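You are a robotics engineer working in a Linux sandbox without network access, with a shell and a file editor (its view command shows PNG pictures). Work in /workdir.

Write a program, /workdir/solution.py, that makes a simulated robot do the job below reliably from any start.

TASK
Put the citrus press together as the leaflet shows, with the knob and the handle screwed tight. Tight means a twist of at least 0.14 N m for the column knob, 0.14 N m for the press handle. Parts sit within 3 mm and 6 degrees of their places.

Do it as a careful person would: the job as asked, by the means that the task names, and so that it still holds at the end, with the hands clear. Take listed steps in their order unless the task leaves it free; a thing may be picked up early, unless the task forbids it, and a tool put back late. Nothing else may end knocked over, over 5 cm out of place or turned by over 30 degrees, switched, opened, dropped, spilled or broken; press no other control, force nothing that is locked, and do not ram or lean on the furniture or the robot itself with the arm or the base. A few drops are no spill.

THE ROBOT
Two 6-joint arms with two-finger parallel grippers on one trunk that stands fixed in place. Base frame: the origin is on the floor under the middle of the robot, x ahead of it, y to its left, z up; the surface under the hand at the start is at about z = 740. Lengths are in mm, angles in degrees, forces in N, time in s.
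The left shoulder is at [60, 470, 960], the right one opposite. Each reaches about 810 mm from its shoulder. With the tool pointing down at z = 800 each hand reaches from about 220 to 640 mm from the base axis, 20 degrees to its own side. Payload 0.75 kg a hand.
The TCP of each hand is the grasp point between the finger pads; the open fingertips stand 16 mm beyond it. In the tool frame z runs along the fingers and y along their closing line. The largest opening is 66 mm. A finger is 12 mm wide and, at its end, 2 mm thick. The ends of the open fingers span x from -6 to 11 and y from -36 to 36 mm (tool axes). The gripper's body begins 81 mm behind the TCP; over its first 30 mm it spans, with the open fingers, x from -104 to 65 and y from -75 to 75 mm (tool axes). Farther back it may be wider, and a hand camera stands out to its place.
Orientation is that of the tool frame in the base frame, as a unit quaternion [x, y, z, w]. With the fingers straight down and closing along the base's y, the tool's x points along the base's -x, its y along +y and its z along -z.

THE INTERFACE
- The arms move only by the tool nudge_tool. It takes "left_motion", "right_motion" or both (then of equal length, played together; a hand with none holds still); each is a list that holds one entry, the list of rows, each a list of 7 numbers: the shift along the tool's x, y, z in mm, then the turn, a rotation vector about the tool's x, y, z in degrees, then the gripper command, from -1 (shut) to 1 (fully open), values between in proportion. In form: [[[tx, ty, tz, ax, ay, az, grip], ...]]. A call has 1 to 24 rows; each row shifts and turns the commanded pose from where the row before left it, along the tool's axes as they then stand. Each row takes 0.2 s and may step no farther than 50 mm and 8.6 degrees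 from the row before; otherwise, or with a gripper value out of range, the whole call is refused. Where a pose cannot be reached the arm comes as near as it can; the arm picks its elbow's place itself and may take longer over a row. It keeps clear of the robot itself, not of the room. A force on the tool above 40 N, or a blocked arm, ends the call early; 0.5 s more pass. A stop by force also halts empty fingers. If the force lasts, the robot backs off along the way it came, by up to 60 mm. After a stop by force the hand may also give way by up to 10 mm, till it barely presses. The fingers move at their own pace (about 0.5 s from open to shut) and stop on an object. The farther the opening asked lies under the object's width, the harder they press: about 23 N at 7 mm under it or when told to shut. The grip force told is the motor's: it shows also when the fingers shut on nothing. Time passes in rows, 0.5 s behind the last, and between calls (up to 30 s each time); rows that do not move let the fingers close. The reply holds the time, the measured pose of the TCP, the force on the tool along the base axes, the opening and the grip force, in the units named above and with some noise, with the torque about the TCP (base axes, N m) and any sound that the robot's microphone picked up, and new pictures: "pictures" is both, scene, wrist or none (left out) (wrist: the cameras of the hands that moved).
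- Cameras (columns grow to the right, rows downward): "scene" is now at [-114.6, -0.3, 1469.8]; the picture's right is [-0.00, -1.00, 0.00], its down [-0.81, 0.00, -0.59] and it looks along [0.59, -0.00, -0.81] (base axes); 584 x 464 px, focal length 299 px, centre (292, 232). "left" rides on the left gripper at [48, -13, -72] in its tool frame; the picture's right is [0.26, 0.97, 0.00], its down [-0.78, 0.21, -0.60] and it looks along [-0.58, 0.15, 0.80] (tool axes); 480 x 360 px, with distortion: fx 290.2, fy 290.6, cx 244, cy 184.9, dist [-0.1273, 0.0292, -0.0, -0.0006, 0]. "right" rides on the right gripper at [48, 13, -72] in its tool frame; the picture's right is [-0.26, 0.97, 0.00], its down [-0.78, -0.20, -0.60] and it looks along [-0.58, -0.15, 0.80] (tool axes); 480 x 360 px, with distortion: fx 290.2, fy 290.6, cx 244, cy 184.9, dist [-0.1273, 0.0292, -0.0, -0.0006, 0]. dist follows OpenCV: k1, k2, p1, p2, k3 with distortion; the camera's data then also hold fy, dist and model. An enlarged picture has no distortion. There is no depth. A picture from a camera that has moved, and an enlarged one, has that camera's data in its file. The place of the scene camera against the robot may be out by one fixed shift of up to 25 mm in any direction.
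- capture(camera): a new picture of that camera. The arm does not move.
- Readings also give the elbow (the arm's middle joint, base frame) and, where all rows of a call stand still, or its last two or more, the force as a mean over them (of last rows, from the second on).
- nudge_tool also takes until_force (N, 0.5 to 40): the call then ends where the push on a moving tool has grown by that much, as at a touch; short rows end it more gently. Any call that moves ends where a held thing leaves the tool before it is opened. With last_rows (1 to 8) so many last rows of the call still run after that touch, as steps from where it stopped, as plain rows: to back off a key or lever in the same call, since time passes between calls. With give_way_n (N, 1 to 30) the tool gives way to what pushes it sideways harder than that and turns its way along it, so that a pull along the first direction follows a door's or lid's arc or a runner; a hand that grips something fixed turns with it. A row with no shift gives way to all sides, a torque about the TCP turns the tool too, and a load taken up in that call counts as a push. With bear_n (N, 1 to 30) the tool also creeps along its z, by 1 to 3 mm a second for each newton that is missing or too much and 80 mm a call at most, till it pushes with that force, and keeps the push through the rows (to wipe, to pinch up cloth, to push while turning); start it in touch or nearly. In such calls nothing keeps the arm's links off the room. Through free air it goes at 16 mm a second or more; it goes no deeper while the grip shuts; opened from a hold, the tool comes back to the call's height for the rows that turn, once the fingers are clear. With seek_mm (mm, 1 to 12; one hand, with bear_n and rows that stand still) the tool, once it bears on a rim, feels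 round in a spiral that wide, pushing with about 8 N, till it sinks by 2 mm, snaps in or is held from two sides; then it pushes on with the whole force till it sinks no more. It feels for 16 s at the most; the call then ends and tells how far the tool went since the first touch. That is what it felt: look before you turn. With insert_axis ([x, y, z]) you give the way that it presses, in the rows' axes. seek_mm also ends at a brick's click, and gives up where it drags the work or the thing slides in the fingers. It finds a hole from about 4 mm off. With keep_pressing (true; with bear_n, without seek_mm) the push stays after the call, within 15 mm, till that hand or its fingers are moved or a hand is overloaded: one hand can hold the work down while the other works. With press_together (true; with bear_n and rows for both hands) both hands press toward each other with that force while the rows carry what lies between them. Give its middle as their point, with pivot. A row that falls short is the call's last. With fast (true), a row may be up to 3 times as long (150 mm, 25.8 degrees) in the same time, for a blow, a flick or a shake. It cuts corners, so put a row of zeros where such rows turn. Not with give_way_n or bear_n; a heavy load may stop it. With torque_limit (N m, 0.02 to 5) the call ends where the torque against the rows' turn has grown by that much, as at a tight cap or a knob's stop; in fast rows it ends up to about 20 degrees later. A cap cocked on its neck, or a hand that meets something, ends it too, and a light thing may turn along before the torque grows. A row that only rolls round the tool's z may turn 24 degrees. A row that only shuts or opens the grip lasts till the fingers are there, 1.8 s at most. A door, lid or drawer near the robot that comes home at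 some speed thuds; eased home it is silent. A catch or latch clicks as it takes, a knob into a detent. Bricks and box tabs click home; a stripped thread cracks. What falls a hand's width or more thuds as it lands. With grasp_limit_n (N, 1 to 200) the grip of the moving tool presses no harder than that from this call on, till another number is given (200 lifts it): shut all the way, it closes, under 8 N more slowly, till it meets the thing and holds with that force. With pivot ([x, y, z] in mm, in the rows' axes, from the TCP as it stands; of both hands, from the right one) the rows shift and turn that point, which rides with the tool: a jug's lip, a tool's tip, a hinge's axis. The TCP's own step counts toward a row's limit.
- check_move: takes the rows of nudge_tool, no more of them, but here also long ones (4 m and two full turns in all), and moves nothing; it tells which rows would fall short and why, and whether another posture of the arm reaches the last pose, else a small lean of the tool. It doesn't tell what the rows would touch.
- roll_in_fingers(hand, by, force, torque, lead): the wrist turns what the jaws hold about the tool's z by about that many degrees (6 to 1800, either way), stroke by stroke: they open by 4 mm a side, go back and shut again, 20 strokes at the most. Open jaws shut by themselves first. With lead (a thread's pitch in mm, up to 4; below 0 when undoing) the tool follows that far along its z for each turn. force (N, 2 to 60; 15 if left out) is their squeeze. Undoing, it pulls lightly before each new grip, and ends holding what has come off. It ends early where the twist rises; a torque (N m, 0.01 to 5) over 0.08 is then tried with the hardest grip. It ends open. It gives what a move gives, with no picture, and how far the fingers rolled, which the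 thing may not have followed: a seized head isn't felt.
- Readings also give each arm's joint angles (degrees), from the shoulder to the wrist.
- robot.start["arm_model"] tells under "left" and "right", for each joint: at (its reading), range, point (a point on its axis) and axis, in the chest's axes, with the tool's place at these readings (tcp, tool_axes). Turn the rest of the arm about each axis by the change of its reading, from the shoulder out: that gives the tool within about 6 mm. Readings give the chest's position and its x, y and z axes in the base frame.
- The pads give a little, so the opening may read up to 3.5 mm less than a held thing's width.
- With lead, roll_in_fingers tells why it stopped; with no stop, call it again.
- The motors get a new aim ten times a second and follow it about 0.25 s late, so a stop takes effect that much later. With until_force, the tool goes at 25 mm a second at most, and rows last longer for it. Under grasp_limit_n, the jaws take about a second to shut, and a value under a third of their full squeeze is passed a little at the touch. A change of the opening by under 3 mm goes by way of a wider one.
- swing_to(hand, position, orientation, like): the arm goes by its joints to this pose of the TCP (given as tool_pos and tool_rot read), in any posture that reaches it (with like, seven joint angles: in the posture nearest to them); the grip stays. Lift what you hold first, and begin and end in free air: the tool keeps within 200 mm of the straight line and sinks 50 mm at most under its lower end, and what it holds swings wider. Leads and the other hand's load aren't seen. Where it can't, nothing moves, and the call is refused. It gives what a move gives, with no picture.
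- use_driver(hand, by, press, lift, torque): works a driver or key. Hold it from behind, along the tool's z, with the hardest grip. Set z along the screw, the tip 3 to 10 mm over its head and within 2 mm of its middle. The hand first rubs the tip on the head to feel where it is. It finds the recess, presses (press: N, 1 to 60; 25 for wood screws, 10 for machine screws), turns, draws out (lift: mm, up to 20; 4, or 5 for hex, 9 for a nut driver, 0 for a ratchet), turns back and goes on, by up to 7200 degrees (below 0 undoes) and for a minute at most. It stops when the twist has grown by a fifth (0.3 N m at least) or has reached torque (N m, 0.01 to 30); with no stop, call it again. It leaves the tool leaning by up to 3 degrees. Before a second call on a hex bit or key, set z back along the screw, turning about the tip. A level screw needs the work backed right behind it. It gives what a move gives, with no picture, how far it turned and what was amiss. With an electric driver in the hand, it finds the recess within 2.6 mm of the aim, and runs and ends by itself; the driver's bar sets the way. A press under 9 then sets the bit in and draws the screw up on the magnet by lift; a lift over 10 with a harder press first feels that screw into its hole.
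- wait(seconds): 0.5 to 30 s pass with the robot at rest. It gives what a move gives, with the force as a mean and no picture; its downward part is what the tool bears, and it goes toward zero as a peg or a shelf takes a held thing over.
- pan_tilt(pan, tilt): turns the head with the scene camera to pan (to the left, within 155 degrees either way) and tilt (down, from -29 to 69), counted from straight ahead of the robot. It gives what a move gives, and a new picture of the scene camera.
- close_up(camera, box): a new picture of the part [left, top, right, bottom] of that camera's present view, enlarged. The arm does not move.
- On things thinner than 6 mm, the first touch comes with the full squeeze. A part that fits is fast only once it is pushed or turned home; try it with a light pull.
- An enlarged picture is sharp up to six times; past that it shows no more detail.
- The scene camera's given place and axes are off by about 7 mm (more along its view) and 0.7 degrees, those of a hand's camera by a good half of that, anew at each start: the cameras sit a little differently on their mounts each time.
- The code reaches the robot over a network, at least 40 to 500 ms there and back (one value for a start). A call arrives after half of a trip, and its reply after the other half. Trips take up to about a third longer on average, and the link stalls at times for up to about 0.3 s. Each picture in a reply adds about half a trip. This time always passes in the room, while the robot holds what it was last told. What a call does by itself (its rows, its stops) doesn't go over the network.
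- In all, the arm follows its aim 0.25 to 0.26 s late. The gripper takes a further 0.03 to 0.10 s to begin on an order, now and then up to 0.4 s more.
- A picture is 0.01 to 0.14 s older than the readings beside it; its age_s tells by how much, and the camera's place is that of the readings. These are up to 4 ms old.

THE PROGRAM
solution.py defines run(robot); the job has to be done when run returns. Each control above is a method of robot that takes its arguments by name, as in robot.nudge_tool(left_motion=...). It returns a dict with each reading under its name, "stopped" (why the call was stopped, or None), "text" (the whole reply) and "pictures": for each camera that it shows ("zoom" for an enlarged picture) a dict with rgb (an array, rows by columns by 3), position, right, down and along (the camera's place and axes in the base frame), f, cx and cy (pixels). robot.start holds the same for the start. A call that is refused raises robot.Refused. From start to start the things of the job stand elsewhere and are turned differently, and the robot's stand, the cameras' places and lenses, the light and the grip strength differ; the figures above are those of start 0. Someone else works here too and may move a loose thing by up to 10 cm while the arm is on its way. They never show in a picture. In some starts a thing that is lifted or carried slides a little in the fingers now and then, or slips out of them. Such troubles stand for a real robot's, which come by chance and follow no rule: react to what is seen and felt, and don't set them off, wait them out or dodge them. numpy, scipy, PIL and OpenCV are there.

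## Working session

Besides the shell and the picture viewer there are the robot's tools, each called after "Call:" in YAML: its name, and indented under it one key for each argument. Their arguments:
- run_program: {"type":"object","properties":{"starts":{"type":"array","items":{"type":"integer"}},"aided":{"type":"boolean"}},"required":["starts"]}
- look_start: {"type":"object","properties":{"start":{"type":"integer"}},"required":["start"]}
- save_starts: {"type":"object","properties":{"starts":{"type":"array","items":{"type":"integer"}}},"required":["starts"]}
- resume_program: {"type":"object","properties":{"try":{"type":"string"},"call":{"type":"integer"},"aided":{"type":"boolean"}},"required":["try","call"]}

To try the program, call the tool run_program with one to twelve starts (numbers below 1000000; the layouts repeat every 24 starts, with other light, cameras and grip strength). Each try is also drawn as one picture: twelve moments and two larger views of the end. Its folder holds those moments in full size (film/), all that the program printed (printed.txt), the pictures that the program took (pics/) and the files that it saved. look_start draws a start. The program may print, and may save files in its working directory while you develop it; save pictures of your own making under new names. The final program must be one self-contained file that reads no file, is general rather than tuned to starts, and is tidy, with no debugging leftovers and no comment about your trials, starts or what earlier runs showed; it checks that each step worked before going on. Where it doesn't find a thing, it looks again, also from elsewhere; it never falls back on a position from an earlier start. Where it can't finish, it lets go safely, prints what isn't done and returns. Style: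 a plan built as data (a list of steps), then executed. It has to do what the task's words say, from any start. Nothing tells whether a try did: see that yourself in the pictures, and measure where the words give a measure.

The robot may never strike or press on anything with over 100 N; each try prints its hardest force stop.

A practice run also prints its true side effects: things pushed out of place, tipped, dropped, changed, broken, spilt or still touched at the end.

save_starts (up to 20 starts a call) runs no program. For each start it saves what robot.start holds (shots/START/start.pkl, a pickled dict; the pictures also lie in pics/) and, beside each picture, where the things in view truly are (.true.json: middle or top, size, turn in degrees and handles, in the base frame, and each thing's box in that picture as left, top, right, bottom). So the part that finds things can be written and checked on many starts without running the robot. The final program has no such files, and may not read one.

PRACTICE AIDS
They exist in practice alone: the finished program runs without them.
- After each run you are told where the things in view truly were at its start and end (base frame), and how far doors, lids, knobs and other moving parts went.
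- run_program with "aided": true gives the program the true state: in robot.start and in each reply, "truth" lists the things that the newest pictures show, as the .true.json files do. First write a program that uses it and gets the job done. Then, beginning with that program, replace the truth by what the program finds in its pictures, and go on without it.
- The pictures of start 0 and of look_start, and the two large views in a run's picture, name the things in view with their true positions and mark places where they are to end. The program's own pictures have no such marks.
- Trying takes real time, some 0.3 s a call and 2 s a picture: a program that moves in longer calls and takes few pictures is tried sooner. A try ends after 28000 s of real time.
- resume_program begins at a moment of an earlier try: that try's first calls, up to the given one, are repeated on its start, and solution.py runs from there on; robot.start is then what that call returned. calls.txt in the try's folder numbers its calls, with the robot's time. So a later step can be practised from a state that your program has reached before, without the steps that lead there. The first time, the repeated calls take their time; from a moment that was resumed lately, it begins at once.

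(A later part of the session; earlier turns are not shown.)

```bash
cd /workdir; cat src/00* src/10* src/20* src/30*
```

```text
"""Put the citrus press together as its leaflet shows.

The program first calibrates cameras and arms against the veins of the table top. It finds
the parts by fitting their shapes to pictures, plans a grip for each, carries it to its place,
guides it home and checks by eye that it sits there. Lengths are in mm, angles in degrees.
"""
import copy
import itertools
from dataclasses import dataclass, replace
from functools import cached_property

import cv2
import numpy as np
from numpy.lib.stride_tricks import sliding_window_view
from scipy.linalg import block_diag
from scipy.signal import fftconvolve
from scipy.spatial import ConvexHull, cKDTree
from scipy.spatial.transform import Rotation

SIDES = ("left", "right")
TABLE = 740.0


class Trouble(Exception):
    """Something did not go as planned."""


# ---------------------------------------------------------------- geometry

def unit(v):
    return v / np.maximum(np.linalg.norm(v, axis=-1, keepdims=True), 1e-12)


def shift(x=0.0, y=0.0, z=0.0):
    """Pose (4 x 4) of a pure shift; arrays give a stack of poses."""
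    x, y, z = np.broadcast_arrays(x, y, z)
    T = np.tile(np.eye(4), x.shape + (1, 1))
    T[..., :3, 3] = np.stack([x, y, z], -1)
    return T


def about(axis, angle):
    """Pose of a turn about axis "x", "y" or "z"; an array gives a stack of poses."""
    a = np.radians(angle)
    i, j = {"x": (1, 2), "y": (2, 0), "z": (0, 1)}[axis]
    T = np.tile(np.eye(4), np.shape(a) + (1, 1))
    T[..., i, i] = T[..., j, j] = np.cos(a)
    T[..., j, i] = np.sin(a)
    T[..., i, j] = -np.sin(a)
    return T


def from_twist(d):
    """Pose from six numbers: a shift and a rotation vector."""
    T = shift(*d[:3])
    T[:3, :3] = cv2.Rodrigues(np.radians(np.asarray(d[3:], float)))[0]
    return T


def to_twist(T):
    turn = Rotation.from_matrix(T[..., :3, :3]).as_rotvec(degrees=True)
    return np.concatenate([T[..., :3, 3], turn], -1)


def from_axes(axes, position):
    T = shift(*position)
    u, _, v = np.linalg.svd(np.transpose(axes))
    T[:3, :3] = u @ v
    return T


def inverse(T):
    return np.linalg.inv(T)


def move(T, points):
    """The points carried by a pose, or by each of a stack of poses."""
    points = np.asarray(points, float)
    if points.ndim == 1:
        return T[..., :3, :3] @ points + T[..., :3, 3]
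    return points @ np.swapaxes(T[..., :3, :3], -1, -2) + T[..., None, :3, 3]


def heading(T):
    return np.degrees(np.arctan2(T[..., 1, 0], T[..., 0, 0]))


def angle_between(a, b):
    return np.degrees(np.arccos(np.clip((unit(a) * unit(b)).sum(-1), -1, 1)))


def wrap(angle, period=360.0):
    return (angle + period / 2) % period - period / 2


# ---------------------------------------------------------------- kinematics

JOINTS = [0, 1, 3, 4, 5, 6]     # the third of the seven angles in a reading is no joint


class Chain:
    """Waist, shoulder, elbow and a three-joint wrist, measured off the robot's arm model."""

    def __init__(self, model, chest):
        points = np.array(model["point"])
        self.limits = np.array(model["range"])[JOINTS]
        self.root = shift(*(points[1] + np.round(chest)))
        self.sign = np.sign(model["axis"][0][2])
        upper = points[3] - points[1]
        self.upper = np.linalg.norm(upper)
        self.bend = angle_between(upper, np.array([0, 0, 1.0])) * np.sign(upper[0]) - model["at"][1]
        self.fore = np.linalg.norm(points[5] - points[3])
        self.hand = np.linalg.norm(model["tcp"] - points[5])

    def frames(self, q):
        """Poses of the elbow, the wrist and the tool."""
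        q = np.moveaxis(np.asarray(q, float), -1, 0)
        elbow = (self.root @ about("z", self.sign * q[0]) @ about("y", q[1] + self.bend)
                 @ shift(z=self.upper) @ about("y", q[2] - self.bend - 90))
        wrist = elbow @ shift(self.fore) @ about("x", self.sign * q[3])
        tool = (wrist @ about("y", q[4]) @ about("x", self.sign * q[5])
                @ shift(self.hand) @ about("y", 90))
        return elbow, wrist, tool

    def tool(self, q):
        return self.frames(q)[2]

    def postures(self, T):
        """Joint angles for both turns of the wrist (last but one axis); NaN beyond reach."""
        T = inverse(self.root) @ T
        wrist = T[..., :3, 3] - self.hand * T[..., :3, 2]
        d = np.linalg.norm(wrist, axis=-1)
        a, b = self.upper, self.fore
        with np.errstate(invalid="ignore"):
            at_shoulder = np.degrees(np.arccos((a * a + d * d - b * b) / (2 * a * d)))
            at_wrist = np.degrees(np.arccos((b * b + d * d - a * a) / (2 * b * d)))
        azimuth = np.degrees(np.arctan2(wrist[..., 1], wrist[..., 0]))
        rise = np.degrees(np.arcsin(wrist[..., 2] / d))
        shoulder = 90 - rise - at_shoulder - self.bend
        pitch = at_wrist - rise
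        M = about("y", -pitch) @ about("z", -azimuth) @ T @ about("y", -90)
        found = []
        for s in (1, -1):
            hand = np.degrees([self.sign * np.arctan2(s * M[..., 1, 0], -s * M[..., 2, 0]),
                               s * np.arccos(np.clip(M[..., 0, 0], -1, 1)),
                               self.sign * np.arctan2(s * M[..., 0, 1], s * M[..., 0, 2])])
            found.append(np.stack([self.sign * azimuth, shoulder, pitch - shoulder + 90, *hand], -1))
        return np.stack(found, -2)

    def solve(self, T, near):
        """The posture for this tool pose that lies nearest to the given one."""
        near = np.asarray(near, float)[..., None, :]
        q = near + wrap(self.postures(T) - near)
        pick = np.nan_to_num(np.abs(q - near).sum(-1)).argmin(-1)
        return np.take_along_axis(q, pick[..., None, None], -2)[..., 0, :]

    def jacobian(self, q):
        """Shift and turn of the tool, in its own axes, for each degree of each joint."""
        return to_twist(inverse(self.tool(q)) @ self.tool(q + 0.01 * np.eye(6))).T / 0.01


# ---------------------------------------------------------------- pictures

class View:
    """One picture with its lens and the pose of its camera."""

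    def __init__(self, picture):
        self.rgb = picture["rgb"]
        self.size = np.array(self.rgb.shape[1::-1])
        self.told = from_axes([picture[k] for k in ("right", "down", "along")], picture["position"])
        self.pose = self.told
        self.focal = np.array([picture["f"], picture.get("fy", picture["f"])])
        self.centre = np.array([picture["cx"], picture["cy"]]) - 0.5
        self.dist = np.array(picture.get("dist", np.zeros(5)), float)
        self.side = None        # the hand that carries the camera, if any
        self.hands = {}         # side -> (joint readings, finger gap) when it was taken
        self.frames = {}        # side -> poses of the elbow, the wrist and the tool then

    @property
    def eye(self):
        return self.pose[:3, 3]

    @cached_property
    def light(self):
        """The picture with its gamma undone, so that a blurred edge stays in its place."""
        return blur((self.rgb / 255.0) ** 2.2, 0.7)

    @cached_property
    def slopes(self):
        """Slopes of the brightness to the right and downward, for each colour."""
        return [cv2.Sobel(self.light, -1, *order, scale=1 / 8) for order in ((1, 0), (0, 1))]

    def pixels(self, local):
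        """Pixels of points given in the camera's own axes."""
        depth = np.maximum(local[..., 2], 1e-3)
        x, y = local[..., 0] / depth, local[..., 1] / depth
        if self.dist.any():
            k1, k2, p1, p2, _ = self.dist
            r2 = np.minimum(x * x + y * y, 2.0)
            gain = 1 + k1 * r2 + k2 * r2 * r2 + 2 * (p1 * y + p2 * x)
            x, y = gain * x + p2 * r2, gain * y + p1 * r2
        return np.stack([x, y], -1) * self.focal + self.centre

    def project(self, points):
        return self.pixels((np.asarray(points, float) - self.eye) @ self.pose[:3, :3])

    def inside(self, pixels, border=2):
        within = (pixels >= border) & (pixels < self.size - 1 - border)
        return within[..., 0] & within[..., 1]

    def sample(self, image, pixels):
        pixels = np.asarray(pixels, np.float32)
        return cv2.remap(image, pixels[..., 0], pixels[..., 1], cv2.INTER_LINEAR,
                         borderMode=cv2.BORDER_REPLICATE)

    def on_level(self, pixel, z):
        """The point at height z that an undistorted picture shows at this pixel."""
        return meet_level(self.pose, np.append((pixel - self.centre) / self.focal, 1), z)


def meet_level(camera, rays, z):
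    """Where rays, given in a camera's axes, meet the level z."""
    d = rays @ camera[:3, :3].T
    return camera[:3, 3] + d * (z - camera[2, 3]) / d[..., 2:]


def log_colour(rgb):
    return np.log(rgb.astype(np.float32) + 6)


def chroma(colour):
    return colour[..., :2] - colour[..., 1:]


def blur(image, sigma):
    return cv2.GaussianBlur(np.asarray(image, np.float32), (0, 0), sigma)


# ---------------------------------------------------------------- calibration

WORK_AREA = ((190, 790), (-600, 690))       # x and y range that the arms can serve


class TableMap:
    """The veins of the table top as the scene camera sees them, laid out flat."""

    def __init__(self, views, step):
        self.step, self.camera = step, views[0].pose
        x, y = np.meshgrid(*[np.arange(*span, step) for span in WORK_AREA], indexing="ij")
        self.grid = np.stack([x, y, np.full(x.shape, TABLE)], -1)
        colour, seen = np.zeros(self.grid.shape, np.float32), np.zeros(x.shape, bool)
        for view in views:
            flat, shown = self.flatten(view)
            both = shown & seen
            if both.any():
                flat += np.median(colour[both] - flat[both], axis=0)
            colour[shown & ~seen] = flat[shown & ~seen]
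            seen |= shown
        self.veins, self.bare = self.find_veins(colour, seen, seen)

    def flatten(self, view):
        local = (self.grid - view.eye) @ view.pose[:3, :3]
        pixels = view.pixels(local)
        shown = view.inside(pixels) & (local[..., 2] > 30)
        if view.side:
            shown &= np.linalg.norm(local, axis=-1) < min(600, 3.5 * (view.eye[2] - TABLE))
        return view.sample(blur(log_colour(view.rgb), self.step / 3), pixels), shown

    def find_veins(self, colour, shown, likely):
        """Fine contrast of the cells that have the table's colour, and which cells those are."""
        light = colour.mean(-1)
        top = colour[likely & (light >= np.percentile(light[likely], 55))]
        top = np.median(top, axis=0)
        bare = shown & (np.abs(chroma(colour - top)).max(-1) < 0.12) & (light > top.mean() - 0.6)
        bare = cv2.erode(bare.astype(np.uint8), np.ones((int(8 / self.step),) * 2)).astype(np.float32)
        fine, broad = (blur(light * bare, s / self.step) / (blur(bare, s / self.step) + 1e-6)
                       for s in (self.step, 7.5))
        return np.clip((fine - broad) * bare, -0.08, 0.08), bare

    def match(self, view, patch, search, tolerance):
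        """Rays of a hand picture and of the scene camera to the same veins, with their weights."""
        colour, shown = self.flatten(view)
        likely = shown & (self.bare > 0)
        if likely.sum() < 400:
            return None
        veins, bare = self.find_veins(colour, shown, likely)
        half, reach = int(patch / 2 / self.step), int(search / self.step)
        marks, masks = (sliding_window_view(image, (2 * half + 1,) * 2)[::half, ::half] for image in (veins, bare))
        rich = (masks.mean((2, 3)) > 0.6) & (marks.std((2, 3)) > 0.004)
        if rich.sum() < 10:
            return None
        marks, masks = marks[rich][:, ::-1, ::-1], masks[rich][:, ::-1, ::-1]
        near = sliding_window_view(np.pad(self.veins, reach), (2 * (half + reach) + 1,) * 2)[::half, ::half][rich]
        power = fftconvolve(near * near, masks, "valid", (1, 2)).clip(0) + 1e-3
        likes = fftconvolve(near, marks, "valid", (1, 2)) / np.sqrt(power * (marks ** 2).sum((1, 2), keepdims=True))
        found = []
        for like, here in zip(likes, self.grid[tuple(half * (np.argwhere(rich).T + 1))]):
            a, b = np.unravel_index(like.argmax(), like.shape)
            if like[a, b] < 0.6 or min(a, b) == 0 or max(a, b) == 2 * reach:
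                continue
            w = like[a - 1:a + 2, b - 1:b + 2]
            mixed = (w[0, 2] + w[2, 0] - w[0, 0] - w[2, 2]) / 4
            sharp = np.array([[2 * w[1, 1] - w[0, 1] - w[2, 1], mixed], [mixed, 2 * w[1, 1] - w[1, 0] - w[1, 2]]])
            if np.linalg.eigvalsh(sharp)[0] > 0.01:
                peak = np.linalg.solve(sharp, [w[2, 1] - w[0, 1], w[1, 2] - w[1, 0]]) / 2 + [a, b] - reach
                weight = np.linalg.cholesky(sharp / (1.1 - like[a, b])).T / self.step
                found.append((here, here + [*peak * self.step, 0], weight))
        if len(found) < 10:
            return None
        here, there, weight = map(np.array, zip(*found))
        _, agree = cv2.findHomography(here[:, :2], there[:, :2], cv2.RANSAC, tolerance)
        agree = agree.ravel() > 0
        if agree.sum() < 10:
            return None
        return move(inverse(view.pose), here[agree]), move(inverse(self.camera), there[agree]), weight[agree]


def robust_step(residuals, x, spread, scale):
    """Solve the linearised problem, with outliers weighted down and x held to zero by its spread."""
    r = residuals(x)
    J = np.array([residuals(x + d) - r for d in 0.01 * np.eye(len(x))]) / 0.01
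    prior, step = np.diag((0.5 / spread) ** 2), np.zeros(len(x))
    for width in np.geomspace(8 * scale, scale, 10):
        weighted = J / (1 + ((r + step @ J) / width) ** 2)
        step = -np.linalg.solve(weighted @ J.T + prior, weighted @ r + prior @ x)
    return x + step


class Calibration:
    """Errors of the scene camera's pose and, for each arm, of its joint readings, its camera and its foot."""

    SPREAD = np.array([20] * 3 + [1] * 3 + 2 * ([2.5] * 6 + [3.5, 3.5, 6] + [0.4] * 3 + [3, 3, 1.5] + [0.3] * 2))

    def __init__(self, start):
        self.told_chains, self.told_mounts = {}, {}
        for side in SIDES:
            model = start["arm_model"][side]
            self.told_chains[side] = Chain(model, start["chest position"])
            tool = from_axes(model["tool_axes"], model["tcp"] + np.round(start["chest position"]))
            self.told_mounts[side] = inverse(tool) @ View(start["pictures"][side]).told
        self.assume(np.zeros(len(self.SPREAD)))

    def assume(self, errors):
        self.errors, self.scene = errors, from_twist(errors[:6])
        self.offsets, self.mounts, self.chains = {}, {}, {}
        for side, own in zip(SIDES, errors[6:].reshape(2, -1)):
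            self.offsets[side] = own[:6]
            self.mounts[side] = self.told_mounts[side] @ from_twist(own[6:12])
            self.chains[side] = copy.copy(self.told_chains[side])
            self.chains[side].root = self.told_chains[side].root @ from_twist([*own[12:], 0])

    def camera(self, view):
        if view.side is None:
            return view.told @ self.scene
        return self.chains[view.side].tool(view.hands[view.side][0] + self.offsets[view.side]) @ self.mounts[view.side]

    def place(self, view):
        """Note in a view where its camera and the arms truly were."""
        view.pose = self.camera(view)
        view.frames = {side: self.chains[side].frames(view.hands[side][0] + self.offsets[side]) for side in SIDES}
        return view

    def adjust(self, scene, looks):
        """Make the hand pictures agree with the scene pictures on where the veins lie."""
        for step, patch, search, tolerance in ((3, 66, 75, 7), (1.5, 42, 12, 3), (1.5, 36, 5, 1.5)):
            for view in scene + looks:
                self.place(view)
            table = TableMap(scene, step)
            pairs = [(view, table.match(view, patch, search, tolerance)) for view in looks]
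            pairs = [(view, rays) for view, rays in pairs if rays]

            def gaps(view, rays):
                here = meet_level(self.camera(view), rays[0], TABLE)
                there = meet_level(self.camera(scene[0]), rays[1], TABLE)
                return np.einsum("nij,nj->ni", rays[2], (here - there)[:, :2])

            def residuals(errors):
                self.assume(errors)
                return np.concatenate([gaps(*pair).ravel() for pair in pairs])

            for scale in (2.0, 0.5, 0.25) if pairs else ():
                self.assume(robust_step(residuals, self.errors, self.SPREAD, scale))
        for view in scene + looks:
            self.place(view)
        good = [view.side for view, rays in pairs if np.median(np.abs(gaps(view, rays))) < 0.3]
        return {side: good.count(side) for side in SIDES}


# ---------------------------------------------------------------- shapes

def lathe(profile, x=0.0, sides=40):
    """A solid of revolution as a stack of rings; the profile lists (radius, height)."""
    a = np.linspace(0, 2 * np.pi, sides, endpoint=False)
    return np.array([np.c_[x + r * np.cos(a), r * np.sin(a), np.full(sides, z)] for r, z in profile])


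def tube(inner, outer, z, x=0.0):
    seam = ((inner + outer) / 2, z[0])
    return lathe([seam, (outer, z[0]), (outer, z[1]), (inner, z[1]), (inner, z[0]), seam], x)


def loft(*sections):
    """A solid through rectangles (x0, x1, y0, y1, z), listed with rising z."""
    rings = [[(x0, y0, z), (x1, y0, z), (x1, y1, z), (x0, y1, z)] for x0, x1, y0, y1, z in sections]
    return capped(np.array(rings, float))


def box(x, y, z):
    return loft((*x, *y, z[0]), (*x, *y, z[1]))


def capped(rings):
    ends = np.broadcast_to(rings[[0, -1]].mean(1, keepdims=True), (2,) + rings.shape[1:])
    return np.concatenate([ends[:1], rings, ends[1:]])


def slab(corners, z):
    """A plate whose corners (x, y, radius) are rounded."""
    corners = np.array(corners, float)
    side = np.diff(corners[:, :2], axis=0, append=corners[:1, :2])
    out = np.arctan2(-side[:, 0], side[:, 1])
    outline = []
    for (x, y, radius), a, b in zip(corners, np.roll(out, 1), out):
        half = (b - a) % (2 * np.pi) / 2
        centre = np.array([x, y]) - radius / np.cos(half) * np.array([np.cos(a + half), np.sin(a + half)])
        outline += [centre + radius * np.array([np.cos(t), np.sin(t)]) for t in np.linspace(a, a + 2 * half, 7)]
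    return capped(np.array([[(x, y, height) for x, y in outline] for height in z]))


def coil(radius, wire, course):
    """A wound wire; course lists (turns, height) along it."""
    turns = np.arange(0, course[-1][0] + 1e-6, 1 / 16)
    a, b = 2 * np.pi * turns[:, None], np.linspace(0, 2 * np.pi, 12, endpoint=False)
    r = radius + wire * np.cos(b)
    z = np.interp(turns, *np.transpose(course))[:, None] - wire * np.sin(b)
    return capped(np.stack([r * np.cos(a), r * np.sin(a), z], -1))


class Mesh:
    """Faces and edges of a union of solids, each given as a stack of rings."""

    def __init__(self, solids, spacing=4.0):
        self.spacing = spacing
        faces, ends, normals, source = [], [], [], []
        for index, rings in enumerate(solids):
            a, d = rings[:-1], rings[1:]
            b, c = np.roll(a, -1, 1), np.roll(d, -1, 1)
            normal = unit(np.cross(c - a, d - b))
            faces += [np.stack(corners, -2).reshape(-1, 3, 3) for corners in ((a, b, c), (a, c, d))]
            for pair, beside in (((a[1:], b[1:]), (normal[:-1], normal[1:])),
                                 ((a, d), (normal, np.roll(normal, 1, 1)))):
                ends.append(np.stack(pair, -2).reshape(-1, 2, 3))
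                normals.append(np.stack(beside, -2).reshape(-1, 2, 3))
                source += [index] * len(ends[-1])
        faces = np.concatenate(faces)
        normal = np.cross(faces[:, 1] - faces[:, 0], faces[:, 2] - faces[:, 0])
        real = np.linalg.norm(normal, axis=1) > 1e-6
        self.faces, self.face_normals = faces[real], normal[real]
        ends, normals = np.concatenate(ends), np.concatenate(normals)
        real = normals.any(-1).all(-1)
        self.ends, self.normals, self.source = ends[real], normals[real], np.array(source)[real]
        self.sharp = (self.normals[:, 0] * self.normals[:, 1]).sum(1) < np.cos(np.radians(38))
        corners = self.faces.reshape(-1, 3)
        self.middle = (corners.min(0) + corners.max(0)) / 2
        self.radius = np.linalg.norm(corners - self.middle, axis=1).max()
        self.hull = corners[ConvexHull(corners).vertices]

    @cached_property
    def skin(self):
        """Points spread over the surface and along its edges."""
        rng = np.random.default_rng(0)
        area = np.linalg.norm(self.face_normals, axis=1) / 2
        count = int(6 * area.sum() / self.spacing ** 2)
        spread = np.einsum("nk,nkj->nj", rng.dirichlet([0.7] * 3, count),
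                           rng.choice(self.faces, count, p=area / area.sum()))
        points = np.concatenate([self.faces.reshape(-1, 3), spread])
        return points[np.unique(np.round(points / self.spacing), axis=0, return_index=True)[1]]

    def resting(self, tilt=0, way=0):
        """The pose in which it lies on the level z = 0, tipped toward one side, with its middle over the origin."""
        pose = about("y", tilt) @ about("z", -way) @ shift(*-self.middle)
        return shift(z=-move(pose, self.hull)[:, 2].min()) @ pose

    def hides(self, eye, points, slack=1.0):
        """Which points lie behind the mesh, seen from the eye (all in the mesh's axes)."""
        rays = points - eye
        length = np.linalg.norm(rays, axis=1)
        hidden = np.zeros(len(points), bool)
        near = np.linalg.norm(np.cross(rays, self.middle - eye), axis=1) < self.radius * length
        front = ((eye - self.faces[:, 0]) * self.face_normals).sum(1) > 1e-3
        if near.any() and front.any():
            basis = np.linalg.inv(np.swapaxes(self.faces[front] - eye, 1, 2)).astype(np.float32)
            a, b, c = (basis[:, k] @ rays[near].T.astype(np.float32) for k in range(3))
            behind = a + b + c > 1 + slack / length[near]
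            hidden[near] = (behind & (np.minimum(np.minimum(a, b), c) > 0)).any(0)
        return hidden

    def contour(self, view, seen, count):
        """Points on the outline and the sharp edges, with their directions; seen is the pose in the camera's axes."""
        eye = inverse(seen)[:3, 3]
        facing = np.einsum("nkj,nj->nk", self.normals, eye - self.ends[:, 0]) > 0
        outline = facing[:, 0] != facing[:, 1]
        index = np.flatnonzero(outline | (self.sharp & facing.all(1)))
        ends = move(seen, self.ends[index])
        pixels = view.pixels(ends)
        length = np.linalg.norm(pixels[:, 1] - pixels[:, 0], axis=1) * (ends[..., 2] > 10).all(1)
        length *= (pixels.max(1) > 0).all(1) & (pixels.min(1) < view.size).all(1)
        run = np.concatenate([[0], np.cumsum(length)])
        marks = np.arange(1, run[-1], max(2.5, run[-1] / count))
        k = np.searchsorted(run, marks) - 1
        index, part = index[k], ((marks - run[k]) / length[k])[:, None]
        along = self.ends[index, 1] - self.ends[index, 0]
        points = self.ends[index, 0] + part * along
        shown = ~self.hides(eye, points + 0.05 * self.normals[index].sum(1))
        return points[shown], unit(along[shown]), self.source[index[shown]], outline[index[shown]]

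    def silhouette(self, view, pose):
        local = move(inverse(view.pose) @ pose, self.faces)
        front = ((move(inverse(pose), view.eye) - self.faces[:, 0]) * self.face_normals).sum(1) > 0
        mask = np.zeros(view.size[::-1], np.uint8)
        for face in np.round(view.pixels(local[front & (local[..., 2] > 10).all(1)]) * 8).astype(np.int32):
            cv2.fillConvexPoly(mask, face, 1, shift=3)
        return mask > 0
```

```bash
cd /workdir; cat src/35* src/40*
```

```text
# ---------------------------------------------------------------- the press, the things round it and the arms

SPAN = 95.0         # from the column's axis to that of the cup, the ring and the dome
COLUMN_TOP, STUD = 256.0, 12.0


def rod(radius, z, x=0.0):
    return lathe([(0, z[0]), (radius, z[0]), (radius, z[1]), (0, z[1])], x)


def hub(radius, height):
    """A round sleeve and its square hole."""
    return [rod(radius, (0, height)), box((-9.35, 9.35), (-9.35, 9.35), (-0.02, height + 0.02))]


def stud(z, x=0.0):
    return lathe([(0, z), (3.8, z), (3.8, z + STUD - 1.4), (2.6, z + STUD), (0, z + STUD)], x, 16)


SHAPES = {name: Mesh(solids) for name, solids in {
    "base": [slab([(-36.4, -49.4, 24), (156.4, -74.4, 39), (156.4, 74.4, 39), (-36.4, 49.4, 24)], (0.5, 15)),
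             box((-8.8, 8.8), (-8.8, 8.8), (15, COLUMN_TOP)), stud(COLUMN_TOP),
             lathe([(30.5, 14.9), (33.2, 14.9), (32.6, 17.5), (29.55, 17.5), (27.8, 14.9), (30.5, 14.9)], SPAN)],
    "sleeve": hub(18, 90),
    "cup": [lathe([(0, 0), (26, 0), (29, 56), (28.4, 56), (25.4, 0.8), (0, 0.8)])],
    "bracket": [*hub(21, 28), tube(40, 48, (0, 10), SPAN), box((17, 50), (-10.8, 10.8), (0.02, 9.8))],
    "funnel": [lathe([(5, 0), (6, 0), (6, 9.6), (37, 23.8), (38.6, 35.8), (46, 35.8), (46, 52), (45.6, 52),
                      (45.6, 36.2), (38.1, 36.2), (36.5, 24), (5, 10), (5, 0)])],
    "strainer": [lathe([(0, 0), (41.7, 0), (41.7, 1), (24.2, 1), (23.2, 12), (19.3, 23), (12.8, 34), (5.4, 40.8),
                        (0, 43)])],
    "spring": [coil(16.1, 1.6, [(0, 1.7), (1, 3.5), (8.5, 70), (9.5, 73.4)])],
    "head": [*hub(21, 44), box((17, 107.8), (-11, 11), (30.5, 43.6)), stud(43.6, 85),
             lathe([(0, 0), (40, 0), (37.5, 10), (31.7, 19), (22.4, 27), (12, 31.5), (0, 33)], SPAN)],
    "knob": [lathe([(0, 0), (12, 0), (12, 15.5), (16.5, 15.5), (16.5, 29), (0, 29)])],
    "handle": [lathe([(0, 0), (8.8, 0), (9.1, 12), (7.6, 20.5), (12.3, 40.5), (13.4, 85), (13, 90), (11.3, 93.6),
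                      (7.5, 96.5), (0, 98)])],
    "drying ring": [tube(40.4, 49, (0, 40))],
    "peg board": [box((-64.5, 64.5), (-35, 35), (0, 11.5)), rod(3.4, (11.5, 20), -35), rod(3.4, (11.5, 20), 35)],
}.items()}
SHAPES["leaflet"] = Mesh([move(about("y", 29), solid) for solid in (
    box((0, 2), (-210, 210), (0, 302)),
    *[box((-0.1, 1), (y, y + 100), (z, z + 132.5)) for y in np.arange(-201, 101, 100.6) for z in (7, 140)])], 7)


def finger(sign):
    """One finger of two struts; y counts from the face of its tip."""
    sections = [((-22, -18), (20, 24), (7, 27), -63), ((-27.3, -18), (21, 28.5), (6.5, 27), -57),
                ((-26, -16), (15, 27), (5.8, 26.5), -50), ((-20.5, -11.5), (9.5, 18.5), (4.5, 24), -38),
                ((-7.6, 2), (2, 12), (1.3, 8), -4.5), ((-1.5, 3.5), (3.5, 8.5), (-0.5, 1.5), 15)]
    struts = [loft(*[(*xs[k], *sorted(sign * np.array(y)), z) for *xs, y, z in sections]) for k in (0, 1)]
    return Mesh([*struts, box((-20, 20), sorted((7 * sign, 27 * sign)), (-79, -60))], 5)


FINGERS = {sign: finger(sign) for sign in (1, -1)}
PALM = Mesh([box((-19, 19), (-75, 75), (-100, -79)), box((-32, 32), (-60, 60), (-104, -100)),
             box((-40, 13), (-19, 19), (-137, -88)), box((-66, -40), (-13, 13), (-137, -118)),
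             loft((-102, -96, -24, 24, -96), (-111, -61, -24, 24, -114), (-115, -63, -24, 24, -122),
                  (-80, -70, -24, 24, -142)),
             box((19, 65), (-26, 26), (-97, -73)),
             lathe([(0, -235), (38, -215), (38, -137), (0, -137)], sides=12)], 12)
FOREARM = Mesh([move(about("y", 90), lathe([(0, -30), (40, -20), (40, 40), (24, 60), (24, 160), (38, 190),
                                            (38, 300), (0, 300)], sides=10))], 18)


def arm_pieces(frames, gap):
    """Meshes and poses of an arm's fingers, palm and forearm."""
    elbow, _, tool = frames
    return [*[(FINGERS[sign], tool @ shift(y=sign * gap / 2)) for sign in (1, -1)], (PALM, tool), (FOREARM, elbow)]


# ---------------------------------------------------------------- fitting shapes to pictures

class Edges:
    """A shape's contour points in one view, and the picture's edges found beside them."""

    def __init__(self, view, camera, mesh, pose, screens, reach, count):
        self.seen = inverse(camera) @ pose
        points, along, source, outline = mesh.contour(view, self.seen, count)
        pixels = view.pixels(move(self.seen, points))
        shown = view.inside(pixels, 4)
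        for screen, where in screens:
            back = inverse(where)
            shown[shown] = ~screen.hides(move(back, camera[:3, 3]), move(back @ pose, points[shown]))
        self.view, self.total = view, len(points)
        self.points, self.pixels = points[shown], pixels[shown]
        self.source, self.outline = source[shown], outline[shown]
        self.along = unit(view.pixels(move(self.seen, self.points + 0.1 * along[shown])) - self.pixels)
        self.across = self.along[:, ::-1] * [1, -1]
        self.steps = np.arange(-reach - 1.5, reach + 1.6, 0.5)
        self.strength = np.zeros((len(self.points), len(self.steps)))
        self.found = self.strength + self.steps
        if len(self.points):
            self.search()

    def search(self):
        line = self.pixels[:, None] + self.steps[:, None] * self.across[:, None]
        slope = [sum(self.view.sample(image, line + d * self.along[:, None]) for d in (-1, 0, 1)) / 3
                 for image in self.view.slopes]
        cross, beside = (np.linalg.norm(np.einsum("knsc,nk->nsc", slope, v), axis=-1)
                         for v in (self.across, self.along))
        before, after = np.roll(cross, 1, 1), np.roll(cross, -1, 1)
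        peak = (cross > before) & (cross >= after) & (cross > 2 * beside) & self.view.inside(line)
        peak[:, [0, -1]] = False
        faint = 0.07 * self.view.sample(self.view.light, line).mean(-1) + 0.002
        self.strength = peak * cross ** 2 / (cross ** 2 + faint ** 2)
        self.found += peak * 0.25 * (after - before) / np.maximum(2 * cross - before - after, 1e-9)

    def offsets(self, local):
        """How far the points, given in the camera's axes, have come from where they were sampled."""
        return ((self.view.pixels(local) - self.pixels) * self.across).sum(-1)

    def pull(self, offsets, width):
        """Each point's distance to the edges near it, and the trust that this deserves."""
        gap = self.found - offsets[:, None]
        vote = self.strength ** 2 * np.exp(-0.5 * (gap / width) ** 2)
        total = vote.sum(1)
        return (vote * gap).sum(1) / (total + 1e-9), total / (total + 0.15)

    def support(self, width=1.0):
        """For each point, how clearly the picture has an edge right there."""
        return (self.strength * np.exp(-0.5 * (self.found / width) ** 2)).max(1)


@dataclass(eq=False)
class Thing:
    """A shape and its pose: in the base frame, or in the tool frame of the arm that holds it."""

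    name: str
    pose: np.ndarray
    holder: str = None
    score: float = 0.0      # how well the pictures bore it out when it was found

    @property
    def mesh(self):
        return SHAPES[self.name]

    def frame(self, view):
        return np.eye(4) if self.holder is None else view.frames[self.holder][2]

    def where(self, view):
        return self.frame(view) @ self.pose


def screens(view, things):
    """Meshes and poses of all that may hide something in this view."""
    found = [(thing.mesh, thing.where(view)) for thing in things]
    for side, frames in view.frames.items():
        found += arm_pieces(frames, view.hands[side][1])[:2 if side == view.side else 4]
    return found


def doubt(pose, aside, up, lean, turn):
    """How far a pose may be off, sideways and upward in the room, as a matrix that gives twists."""
    return np.kron(np.eye(2), pose[:3, :3].T) @ np.diag([aside, aside, up, lean, lean, turn])


def fit(doubts, views, others=(), reaches=(8, 4, 2), count=400):
    """Move things, each as far as its doubt allows, till their contours lie on the pictures' edges.

    Each camera may give a little too, so that what one picture shows side by side is measured
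    more finely than the calibration would allow. Returns each thing's edges in each view.
    """
    things = list(doubts)
    cameras = [view.pose for view in views]
    give = [np.diag([1.0] * 3 + [0.15] * 3 if view.side else [1.0] * 3 + [0.03] * 3) for view in views]
    prior = 4 * np.linalg.inv(block_diag(*[d @ d.T for d in [*doubts.values(), *give]]))
    anchors = inverse(np.array([thing.pose for thing in things] + cameras))
    probes = np.array([from_twist(d) for d in 0.01 * np.eye(6)])

    def find_edges(reach):
        return {(i, j): Edges(view, cameras[j], thing.mesh, thing.where(view),
                              screens(view, {*things, *others} - {thing}), reach, count)
                for i, thing in enumerate(things) for j, view in enumerate(views)}

    for reach in reaches:
        found = {key: edges for key, edges in find_edges(reach).items() if len(edges.points)}
        for width in np.geomspace(0.7 * reach, max(0.6, 0.2 * reach), 5):
            known = prior.copy()
            drive = -prior @ to_twist(anchors @ [*[thing.pose for thing in things], *cameras]).ravel()
            for (i, j), edges in found.items():
                seen = inverse(cameras[j]) @ things[i].where(views[j])
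                offsets = edges.offsets(move(np.concatenate([[seen], seen @ probes, inverse(probes) @ seen]), edges.points))
                gap, trust = edges.pull(offsets[0], width)
                slope = (offsets[1:] - offsets[0]) / 0.01
                weighted = slope * trust / (0.7 + 0.5 * width) ** 2
                index = np.r_[6 * i + np.arange(6), 6 * (len(things) + j) + np.arange(6)]
                known[np.ix_(index, index)] += weighted @ slope.T
                drive[index] += weighted @ gap
            steps = [from_twist(step) for step in np.linalg.solve(known, drive).reshape(-1, 6)]
            for thing, step in zip(things, steps):
                thing.pose = thing.pose @ step
            cameras = [camera @ step for camera, step in zip(cameras, steps[len(things):])]
    found = find_edges(reaches[-1])
    return {thing: [found[i, j] for j in range(len(views))] for i, thing in enumerate(things)}
```

```bash
cd /workdir; cat src/45* src/50*
```

```text
# ---------------------------------------------------------------- finding things

# Ranges of lightness, red against green and green against blue, all relative to the table's colour.
PAINTS = {
    "green": [((-3, 0.2), (-2, -0.25), (-0.1, 0.4))],
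    "black": [((-5, -0.8), (-0.15, 0.15), (-0.25, 0.15))],
    "brown": [((-3, -0.5), (0.28, 1), (0, 0.7))],
    "wood": [((-1.5, 0.3), (0.08, 0.36), (0.17, 0.55))],
    "steel": [((-2, 1), (-0.2, 0.06), (-0.4, -0.035)), ((-2, -0.4), (-0.2, 0.08), (-0.4, 0.08))],
    "paper": [((-5, 1), (-2, 0.08), (-0.4, 0.4))],
}


@dataclass
class Looks:
    """How a thing shows: its paints (main one first), the ways in which it may lie and its headings when upright."""

    paints: tuple
    rests: tuple = ((0, 0),)        # tilt, and toward which of its sides
    headings: range = range(1)


LOOKS = {
    "leaflet": Looks(("paper",), headings=range(-24, 25, 3)),
    "base": Looks(("green",), headings=range(0, 360, 5)),
    "peg board": Looks(("wood",), headings=range(0, 180, 6)),
    "drying ring": Looks(("wood", "brown", "steel")),
    "handle": Looks(("brown",), ((0, 0), (89, 0))),
    "bracket": Looks(("green",), ((0, 0), (171.6, 180)), range(0, 360, 6)),
    "head": Looks(("green", "steel"), ((0, 0), (128, 96), (128, -96)), range(0, 360, 6)),
    "sleeve": Looks(("black",), ((0, 0), (90, 0)), range(0, 90, 15)),
    "funnel": Looks(("steel",), ((0, 0), (37, 0), (180, 0))),
    "strainer": Looks(("steel",), ((0, 0), (131, 0))),
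    "cup": Looks(("steel",), ((0, 0), (87, 0), (180, 0))),
    "spring": Looks(("steel",), ((0, 0), (90, 0)), range(0, 360, 45)),
    "knob": Looks(("black",), ((0, 0), (73, 0), (180, 0))),
}
PLATES = {"peg board": 11.5, "base": 15.5}      # things that others may stand on, and their heights
FUNNEL_IN_RING = shift(z=4.2)


class Outline:
    """The convex outline of some points, seen from above."""

    def __init__(self, points):
        self.sides = ConvexHull(points[:, :2]).equations

    def margin(self, points):
        return -(points[..., :2] @ self.sides[:, :2].T + self.sides[:, 2]).max(-1)

    def spots(self, step, margin=0):
        x, y = np.meshgrid(*[np.arange(*span, step) for span in WORK_AREA])
        spots = np.stack([x.ravel(), y.ravel(), np.full(x.size, TABLE)], -1)
        return spots[self.margin(spots) > margin]


def table_outline(views):
    table = TableMap(views, 4)
    _, patches = cv2.connectedComponents(cv2.morphologyEx(np.uint8(table.bare), cv2.MORPH_OPEN, np.ones((5, 5))))
    return Outline(table.grid[patches == 1 + np.bincount(patches.ravel())[1:].argmax()])


def grow(mask, by):
    return cv2.dilate(np.uint8(mask), np.ones((2 * by + 1,) * 2)) > 0


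def along_sight(pose, mesh, eye, level):
    """The pose slid along the line of sight till the shape stands on a level."""
    toward_eye = eye - move(pose, mesh.middle)
    return shift(*toward_eye / toward_eye[2] * (level - move(pose, mesh.hull)[:, 2].min())) @ pose


def likeness(edges):
    """How well pictures bear out a contour, from 0 to 1."""
    support = np.concatenate([e.support() for e in edges])
    return support.sum() / (len(support) + 0.15 * sum(e.total - len(e.points) for e in edges) + 5)


class Clues:
    """Where a wide picture of the table shows each paint, and edges of each direction."""

    WAYS = 8

    def __init__(self, view, table):
        self.view, self.silhouettes = view, {}
        self.scale = np.linalg.norm(view.eye - view.on_level(view.centre, TABLE)) / view.focal[0]
        self.spots = table.spots(3 * self.scale)
        colour, pixels = blur(log_colour(view.rgb), 0.8), view.project(self.spots)
        top = self.pick(colour, pixels[view.inside(pixels)])
        colour -= np.median(top[top.mean(1) >= np.median(top.mean(1))], axis=0)
        traits = np.dstack([colour.mean(-1), chroma(colour)])
        self.paints = {name: np.any([((traits > low) & (traits < high)).all(-1) for low, high in np.swapaxes(ranges, 1, 2)], 0)
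                       for name, ranges in PAINTS.items()}
        ways = np.pi * np.arange(self.WAYS) / self.WAYS
        slope = np.array([np.linalg.norm(np.cos(a) * view.slopes[0] + np.sin(a) * view.slopes[1], axis=-1) for a in ways])
        strength = slope ** 2 / (slope ** 2 + (0.07 * view.light.mean(-1) + 0.002) ** 2)
        strength *= slope > 2.5 * np.roll(slope, self.WAYS // 2, 0)
        self.edges = np.array([blur(cv2.dilate(image, np.ones((3, 3))), 1.2) for image in strength])

    def pick(self, image, pixels, *first):
        column, row = np.moveaxis(np.clip(pixels + 0.5, 0, self.view.size - 1).astype(int), -1, 0)
        return image[(*first, row, column)]

    def paint(self, name):
        return np.any([self.paints[paint] for paint in LOOKS[name].paints], 0)

    def taken(self, name, known):
        """The pixels that the arms and the known things account for, unless the thing sought shows before them."""
        masks = [np.pad(np.zeros(self.view.size[::-1] - 2, bool), 1, constant_values=True)]
        for thing, (mesh, pose) in itertools.zip_longest(known, screens(self.view, known)):
            key = id(mesh), pose.tobytes()
            if key not in self.silhouettes:
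                self.silhouettes[key] = grow(mesh.silhouette(self.view, pose), 1)
            masks.append(self.silhouettes[key])
            if thing and thing.name in ("leaflet", *PLATES):
                foreign = self.paints[LOOKS[name].paints[0]] & ~self.paint(thing.name)
                masks[-1] = masks[-1] & ~grow(~grow(~foreign, int(5 / self.scale)), int(9 / self.scale))
        return np.any(masks, 0)

    def guesses(self, name, rest, known, most=4):
        """The likeliest poses of a thing that lies on the table in a given way, with their scores."""
        view, mesh, taken = self.view, SHAPES[name], self.taken(name, known)
        main = blur(self.paints[LOOKS[name].paints[0]] & ~taken, 0.5 * mesh.radius / self.scale)
        paint, edges = np.where(taken, 0.35, self.paint(name)), np.where(taken, 0.3, self.edges)
        lying = mesh.resting(*rest)
        middles = view.project(self.spots + move(lying, mesh.middle))
        spots = self.spots[view.inside(middles) & (self.pick(main, middles) > 0.05)]
        body = mesh.skin[np.random.default_rng(0).choice(len(mesh.skin), 32)]
        found = []
        for pose in about("z", np.array(LOOKS[name].headings if rest[0] == 0 else range(0, 360, 10))) @ lying:
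            tint = self.pick(paint, view.project(spots[:, None] + move(pose, body))).mean(1)
            near, tint = spots[tint > 0.4], tint[tint > 0.4]
            tiles = np.round(near / (70 * self.scale)) @ [1, 100, 0]
            for tile in (tiles == number for number in np.unique(tiles)):
                placed = shift(*near[tile].mean(0)) @ pose
                points, along, _, _ = mesh.contour(view, inverse(view.pose) @ placed, 120)
                right, down = (view.project(move(placed, points + 0.1 * along)) - view.project(move(placed, points))).T
                ways = np.round(np.arctan2(right, -down) * self.WAYS / np.pi).astype(int) % self.WAYS
                score = self.pick(edges, view.project(near[tile, None] + move(pose, points)), ways).sum(1) / (len(points) + 1)
                score += 0.5 * np.minimum(tint[tile], 0.8)
                found.append((score.max(), shift(*near[tile][score.argmax()]) @ pose))
        best = []
        for score, pose in sorted(found, key=lambda guess: -guess[0]):
            if len(best) < most and all(np.abs(move(pose - kept, body)).mean() > 0.08 * mesh.radius for _, kept in best):
                best.append((score, pose))
        return best

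    def shows(self, thing):
        return self.view.inside(self.view.project(move(thing.pose, thing.mesh.skin[::5])), 4).mean()

    def examine(self, thing, known):
        """Fit a thing that lies still to the picture, and tell how well the picture then bears it out."""
        level = move(thing.pose, thing.mesh.hull)[:, 2].min()
        free = doubt(thing.pose, 4 * self.scale, 0.3, 0.3 if thing.pose[2, 2] > 0.99 else 4, 8)
        edges = fit({thing: free}, [self.view], known, (6, 3, 2), 250)[thing]
        thing.pose = along_sight(thing.pose, thing.mesh, self.view.eye, level)
        tints = self.paint(thing.name)[thing.mesh.silhouette(self.view, thing.pose) & ~self.taken(thing.name, known)]
        return likeness(edges) * self.shows(thing) ** 0.5 * min(1, (tints.sum() + 10) / (0.7 * len(tints) + 25))


def footings(name, pose, eye, known):
    """The poses, on the table or on a plate, that a picture from this eye cannot tell from the given one."""
    mesh, found = SHAPES[name], [pose]
    for plate in known:
        if plate.name in PLATES:
            outline = Outline(move(plate.pose, plate.mesh.hull))
            if outline.margin(move(pose, mesh.middle)) > 0:
                found = found[1:]
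            raised = along_sight(pose, mesh, eye, TABLE + PLATES[plate.name])
            if outline.margin(move(raised, mesh.middle)) > -3:
                found.append(raised)
    return found


def examine(thing, clues, known):
    return max(clues, key=lambda c: c.shows(thing)).examine(thing, known)


def find(name, clues, known):
    """The thing in the pose that best explains one of the pictures."""
    tried = [Thing(name, None)]

    def consider(pose, sources):
        tried.append(Thing(name, pose))
        tried[-1].score = examine(tried[-1], sources, known)

    for ring in known:
        if (name, ring.name) == ("funnel", "drying ring"):
            consider(ring.pose @ FUNNEL_IN_RING, clues)
    for rest in LOOKS[name].rests:
        if max(thing.score for thing in tried) > 0.7:
            break
        guesses = [(score, pose, c) for c in clues for score, pose in c.guesses(name, rest, known)]
        for _, guess, source in sorted(guesses, key=lambda guess: -guess[0])[:4]:
            for pose in footings(name, guess, source.view.eye, known):
                consider(pose, [c for c in clues if np.allclose(c.view.eye, source.view.eye, atol=1)])
    return max(tried, key=lambda thing: thing.score)


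def find_all(names, clues, known):
    """Add to the known things those that the pictures show, the clear cases first."""
    for enough in (0.52, 0.38):
        for name in names:
            if name not in known:
                thing = find(name, clues, list(known.values()))
                if thing.score > enough:
                    known[name] = thing


# ---------------------------------------------------------------- the robot

OPEN = 66.0
PARK = np.array([-25.0, -28, 110, 0, 97, -5])       # out of the scene camera's view of the table
BENT = 13.0                                         # a wrist counts as bent from this angle on


def joint_way(a, b):
    """Postures on the way from one to another; where the wrist goes through straight, nothing else moves."""
    if a[4] * b[4] < 0:
        middle = a + (b - a) * a[4] / (a[4] - b[4])
        before, after = (middle + np.eye(6)[4] * np.sign(end[4]) * BENT for end in (a, b))
        return [*joint_way(a, before), *joint_way(after, b)]
    return list(np.linspace(a, b, int(np.abs(b - a).max() / 3) + 2))


class Arm:
    """One arm, led joint by joint so that the sag and the friction of its soft joints cancel."""

    SAG = np.array([0, 0.16, 0.085, 0.8, 0.36, 2.0])        # degrees for each N m of weight
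    PLAY = np.array([0.15, 0.61, 0.34, 0.10, 0.12, 0.12])   # degrees that friction holds back
    PLAY_GAIN = np.array([0, 0.075, 0, 0, 0, 0])            # more of that for each N m

    def __init__(self, rig, side):
        self.rig, self.side, self.told_chain = rig, side, rig.calibration.told_chains[side]
        self.read(rig.robot.start)
        self.aim = self.reading.copy()
        self.opening = OPEN
        self.learnt = np.zeros((2, 6))      # further lag when a joint turns forward, and back

    def read(self, reply):
        """Take the joint readings, sharpened by the reading of the tool's pose."""
        told = shift(*reply[f"{self.side}_tool_pos"])
        told[:3, :3] = Rotation.from_quat(reply[f"{self.side}_tool_rot"]).as_matrix()
        q = np.array(reply[f"{self.side}_joint angles"])[JOINTS]
        J = self.told_chain.jacobian(q)
        self.reading = q + np.linalg.solve(J.T @ J + np.eye(6), J.T @ to_twist(inverse(self.told_chain.tool(q)) @ told))
        self.gap = reply[f"{self.side}_finger_gap"]
        self.torque = np.array(reply[f"{self.side}_ft_torque"])

    @property
    def chain(self):
        return self.rig.calibration.chains[self.side]

    @property
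    def offsets(self):
        return self.rig.calibration.offsets[self.side]

    @property
    def joints(self):
        return self.reading + self.offsets

    @property
    def pose(self):
        return self.chain.tool(self.joints)

    def lag(self, q, way):
        """By how much the joints stay off their aim; way is 1, -1 or, at rest, 0 for each."""
        elbow, wrist, tool = self.chain.frames(q + np.eye(7, 6) * 0.01)
        energy = 9.81e-3 * (0.81 * elbow[:, 2, 3] + 0.58 * wrist[:, 2, 3] + 0.85 * move(tool, [-19, 0, -91])[:, 2])
        weight = (energy[:6] - energy[6]) / np.radians(0.01)
        learnt = ((1 + way) * self.learnt[0] + (1 - way) * self.learnt[1]) / 2
        return learnt - self.SAG * weight - way * (self.PLAY + self.PLAY_GAIN * np.abs(weight))

    def aim_for(self, q, way):
        return q - self.offsets - self.lag(q, way)

    def swing(self, q):
        """Go through free air, joint by joint."""
        aim = self.aim_for(q, np.clip(q - self.joints, -1, 1))
        goal = self.told_chain.tool(aim)
        self.send("swing_to", aim, hand=self.side, position=goal[:3, 3].tolist(), like=np.insert(aim, 2, 0).tolist(),
                  orientation=Rotation.from_matrix(goal[:3, :3]).as_quat().tolist())

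    def send(self, control, aim, **arguments):
        reply = self.rig.call(control, **arguments)
        self.aim = aim
        if reply["stopped"] or "out of reach" in reply["text"]:
            self.aim = self.aim_for(self.joints, np.zeros(6))
            raise Trouble(f"the {self.side} arm stopped: {reply['stopped'] or 'out of reach'}")

    def play(self, aims, **options):
        """Send one row for each aim, or more where the step is long."""
        steps = [self.aim]
        for aim in aims:
            poses = self.told_chain.tool(np.linspace(steps[-1], aim, 9))
            longest = 8 * np.linalg.norm(to_twist(inverse(poses[:-1]) @ poses[1:]).reshape(-1, 2, 3), axis=-1).max(0)
            count = int(max(*longest / [40, 7.5], np.abs(aim - steps[-1]).max() / 10)) + 1
            steps += list(np.linspace(steps[-1], aim, count + 1)[1:])
        poses = self.told_chain.tool(steps)
        rows = [[*row, 2 * self.opening / OPEN - 1] for row in to_twist(inverse(poses[:-1]) @ poses[1:]).tolist()]
        for batch in np.array_split(np.arange(len(rows)), (len(rows) + 23) // 24):
            self.send("nudge_tool", steps[batch[-1] + 1], **options,
                      **{f"{self.side}_motion": [[rows[k] for k in batch]]})

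    def follow(self, path, learn=True, strained=False):
        """Go along a path of joint angles, one for each row, and come to rest, as a rule without strain."""
        start = self.joints
        ways = [np.zeros(6)]
        for step in np.diff([start, *path], axis=0):
            ways.append(np.clip(ways[-1] + step / 0.06, -1, 1))
        self.play([self.aim_for(start, 0.8 * ways[1]), *map(self.aim_for, path, ways[1:]),
                   *[self.aim_for(path[-1], ways[-1])] * 2, self.aim_for(path[-1], ways[-1 if strained else 0])])
        if learn:
            miss = np.clip(self.joints - path[-1], -0.5, 0.5)
            self.learnt += 0.25 * miss * [ways[-1] > 0.9, ways[-1] < -0.9]

    def travel(self, postures):
        """Go through free air from posture to posture; rows cannot lead through a straight wrist, so there it swings."""
        path = [q for leg in itertools.pairwise([self.joints, *postures]) for q in joint_way(*leg)]
        for count, (_, run) in enumerate(itertools.groupby(path, lambda q: q[4] > 0)):
            run = list(run)
            if count:
                self.swing(run[0])
            self.play([self.aim_for(q, np.zeros(6)) for q in run[1 - len(run) % 2::2]])
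        self.swing(postures[-1])

    def line(self, goal, stride=10.0):
        """Joint angles along the straight way to a tool pose, about stride mm apart."""
        twist = to_twist(inverse(self.pose) @ goal)
        count = int(max(np.linalg.norm(twist[:3]) / stride, np.linalg.norm(twist[3:]) / 5)) + 1
        path = [self.joints]
        for part in np.linspace(0, 1, count + 1)[1:]:
            path.append(self.chain.solve(self.pose @ from_twist(part * twist), path[-1]))
        if not np.isfinite(path).all():
            raise Trouble(f"the {self.side} arm cannot reach")
        return path[1:]

    def reach(self, goal, stride=10.0, within=0.6):
        """Go straight to a tool pose in free air and settle there."""
        for _ in range(4):
            self.follow(self.line(goal, stride))
            miss = to_twist(inverse(goal) @ self.pose)
            if np.linalg.norm(miss[:3]) < within and np.linalg.norm(miss[3:]) < within:
                break

    def relax(self):
        """Aim at where the arm stands, so that it presses on nothing."""
        self.play([self.aim_for(self.joints, np.zeros(6))])

    def fingers(self, opening, force=200):
        self.opening = float(np.clip(opening, 0, OPEN))
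        self.play([self.aim], grasp_limit_n=force)


class Rig:
    """The two arms and the three cameras."""

    def __init__(self, robot):
        self.robot, self.settled = robot, False
        self.calibration = Calibration(robot.start)
        self.arms = {side: Arm(self, side) for side in SIDES}
        self.lenses = {camera: View(picture) for camera, picture in robot.start["pictures"].items()}

    def call(self, control, **arguments):
        try:
            reply = getattr(self.robot, control)(**arguments)
        except self.robot.Refused as refusal:
            raise Trouble(f"{control} was refused: {refusal}") from None
        if "left_tool_pos" in reply:
            self.settled = control == "wait"
            for arm in self.arms.values():
                arm.read(reply)
        return reply

    def placed(self, view, camera):
        """The view with the arms' state noted and its camera's true pose."""
        view.side = camera if camera in SIDES else None
        view.hands = {side: (arm.reading, arm.gap) for side, arm in self.arms.items()}
        return self.calibration.place(view)

    def look(self, camera, point=None, span=None):
        """A new picture: the whole view, or one about span mm high round a point."""
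        if not self.settled:
            self.call("wait", seconds=0.5)
        if point is None:
            picture = self.call("capture", camera=camera)["pictures"][camera]
        else:
            lens = self.placed(self.lenses[camera], camera)
            half = span * lens.focal[1] / np.linalg.norm(point - lens.eye) / lens.size[1] / 2
            half = np.clip(half, 1 / 12, 1 / 2) * lens.size
            middle = np.clip(lens.project(point), half, lens.size - half)
            picture = self.call("close_up", camera=camera, box=[*middle - half, *middle + half])["pictures"]["zoom"]
        return self.placed(View(picture), camera)

    def aim_head(self):
        self.lenses["scene"] = View(self.call("pan_tilt", pan=0, tilt=49)["pictures"]["scene"])

    def eye(self, camera):
        return self.placed(self.lenses[camera], camera).eye

    def survey(self):
        return [self.look("scene", np.array([425, y, TABLE]), 480) for y in (410, 50, -310)]
```

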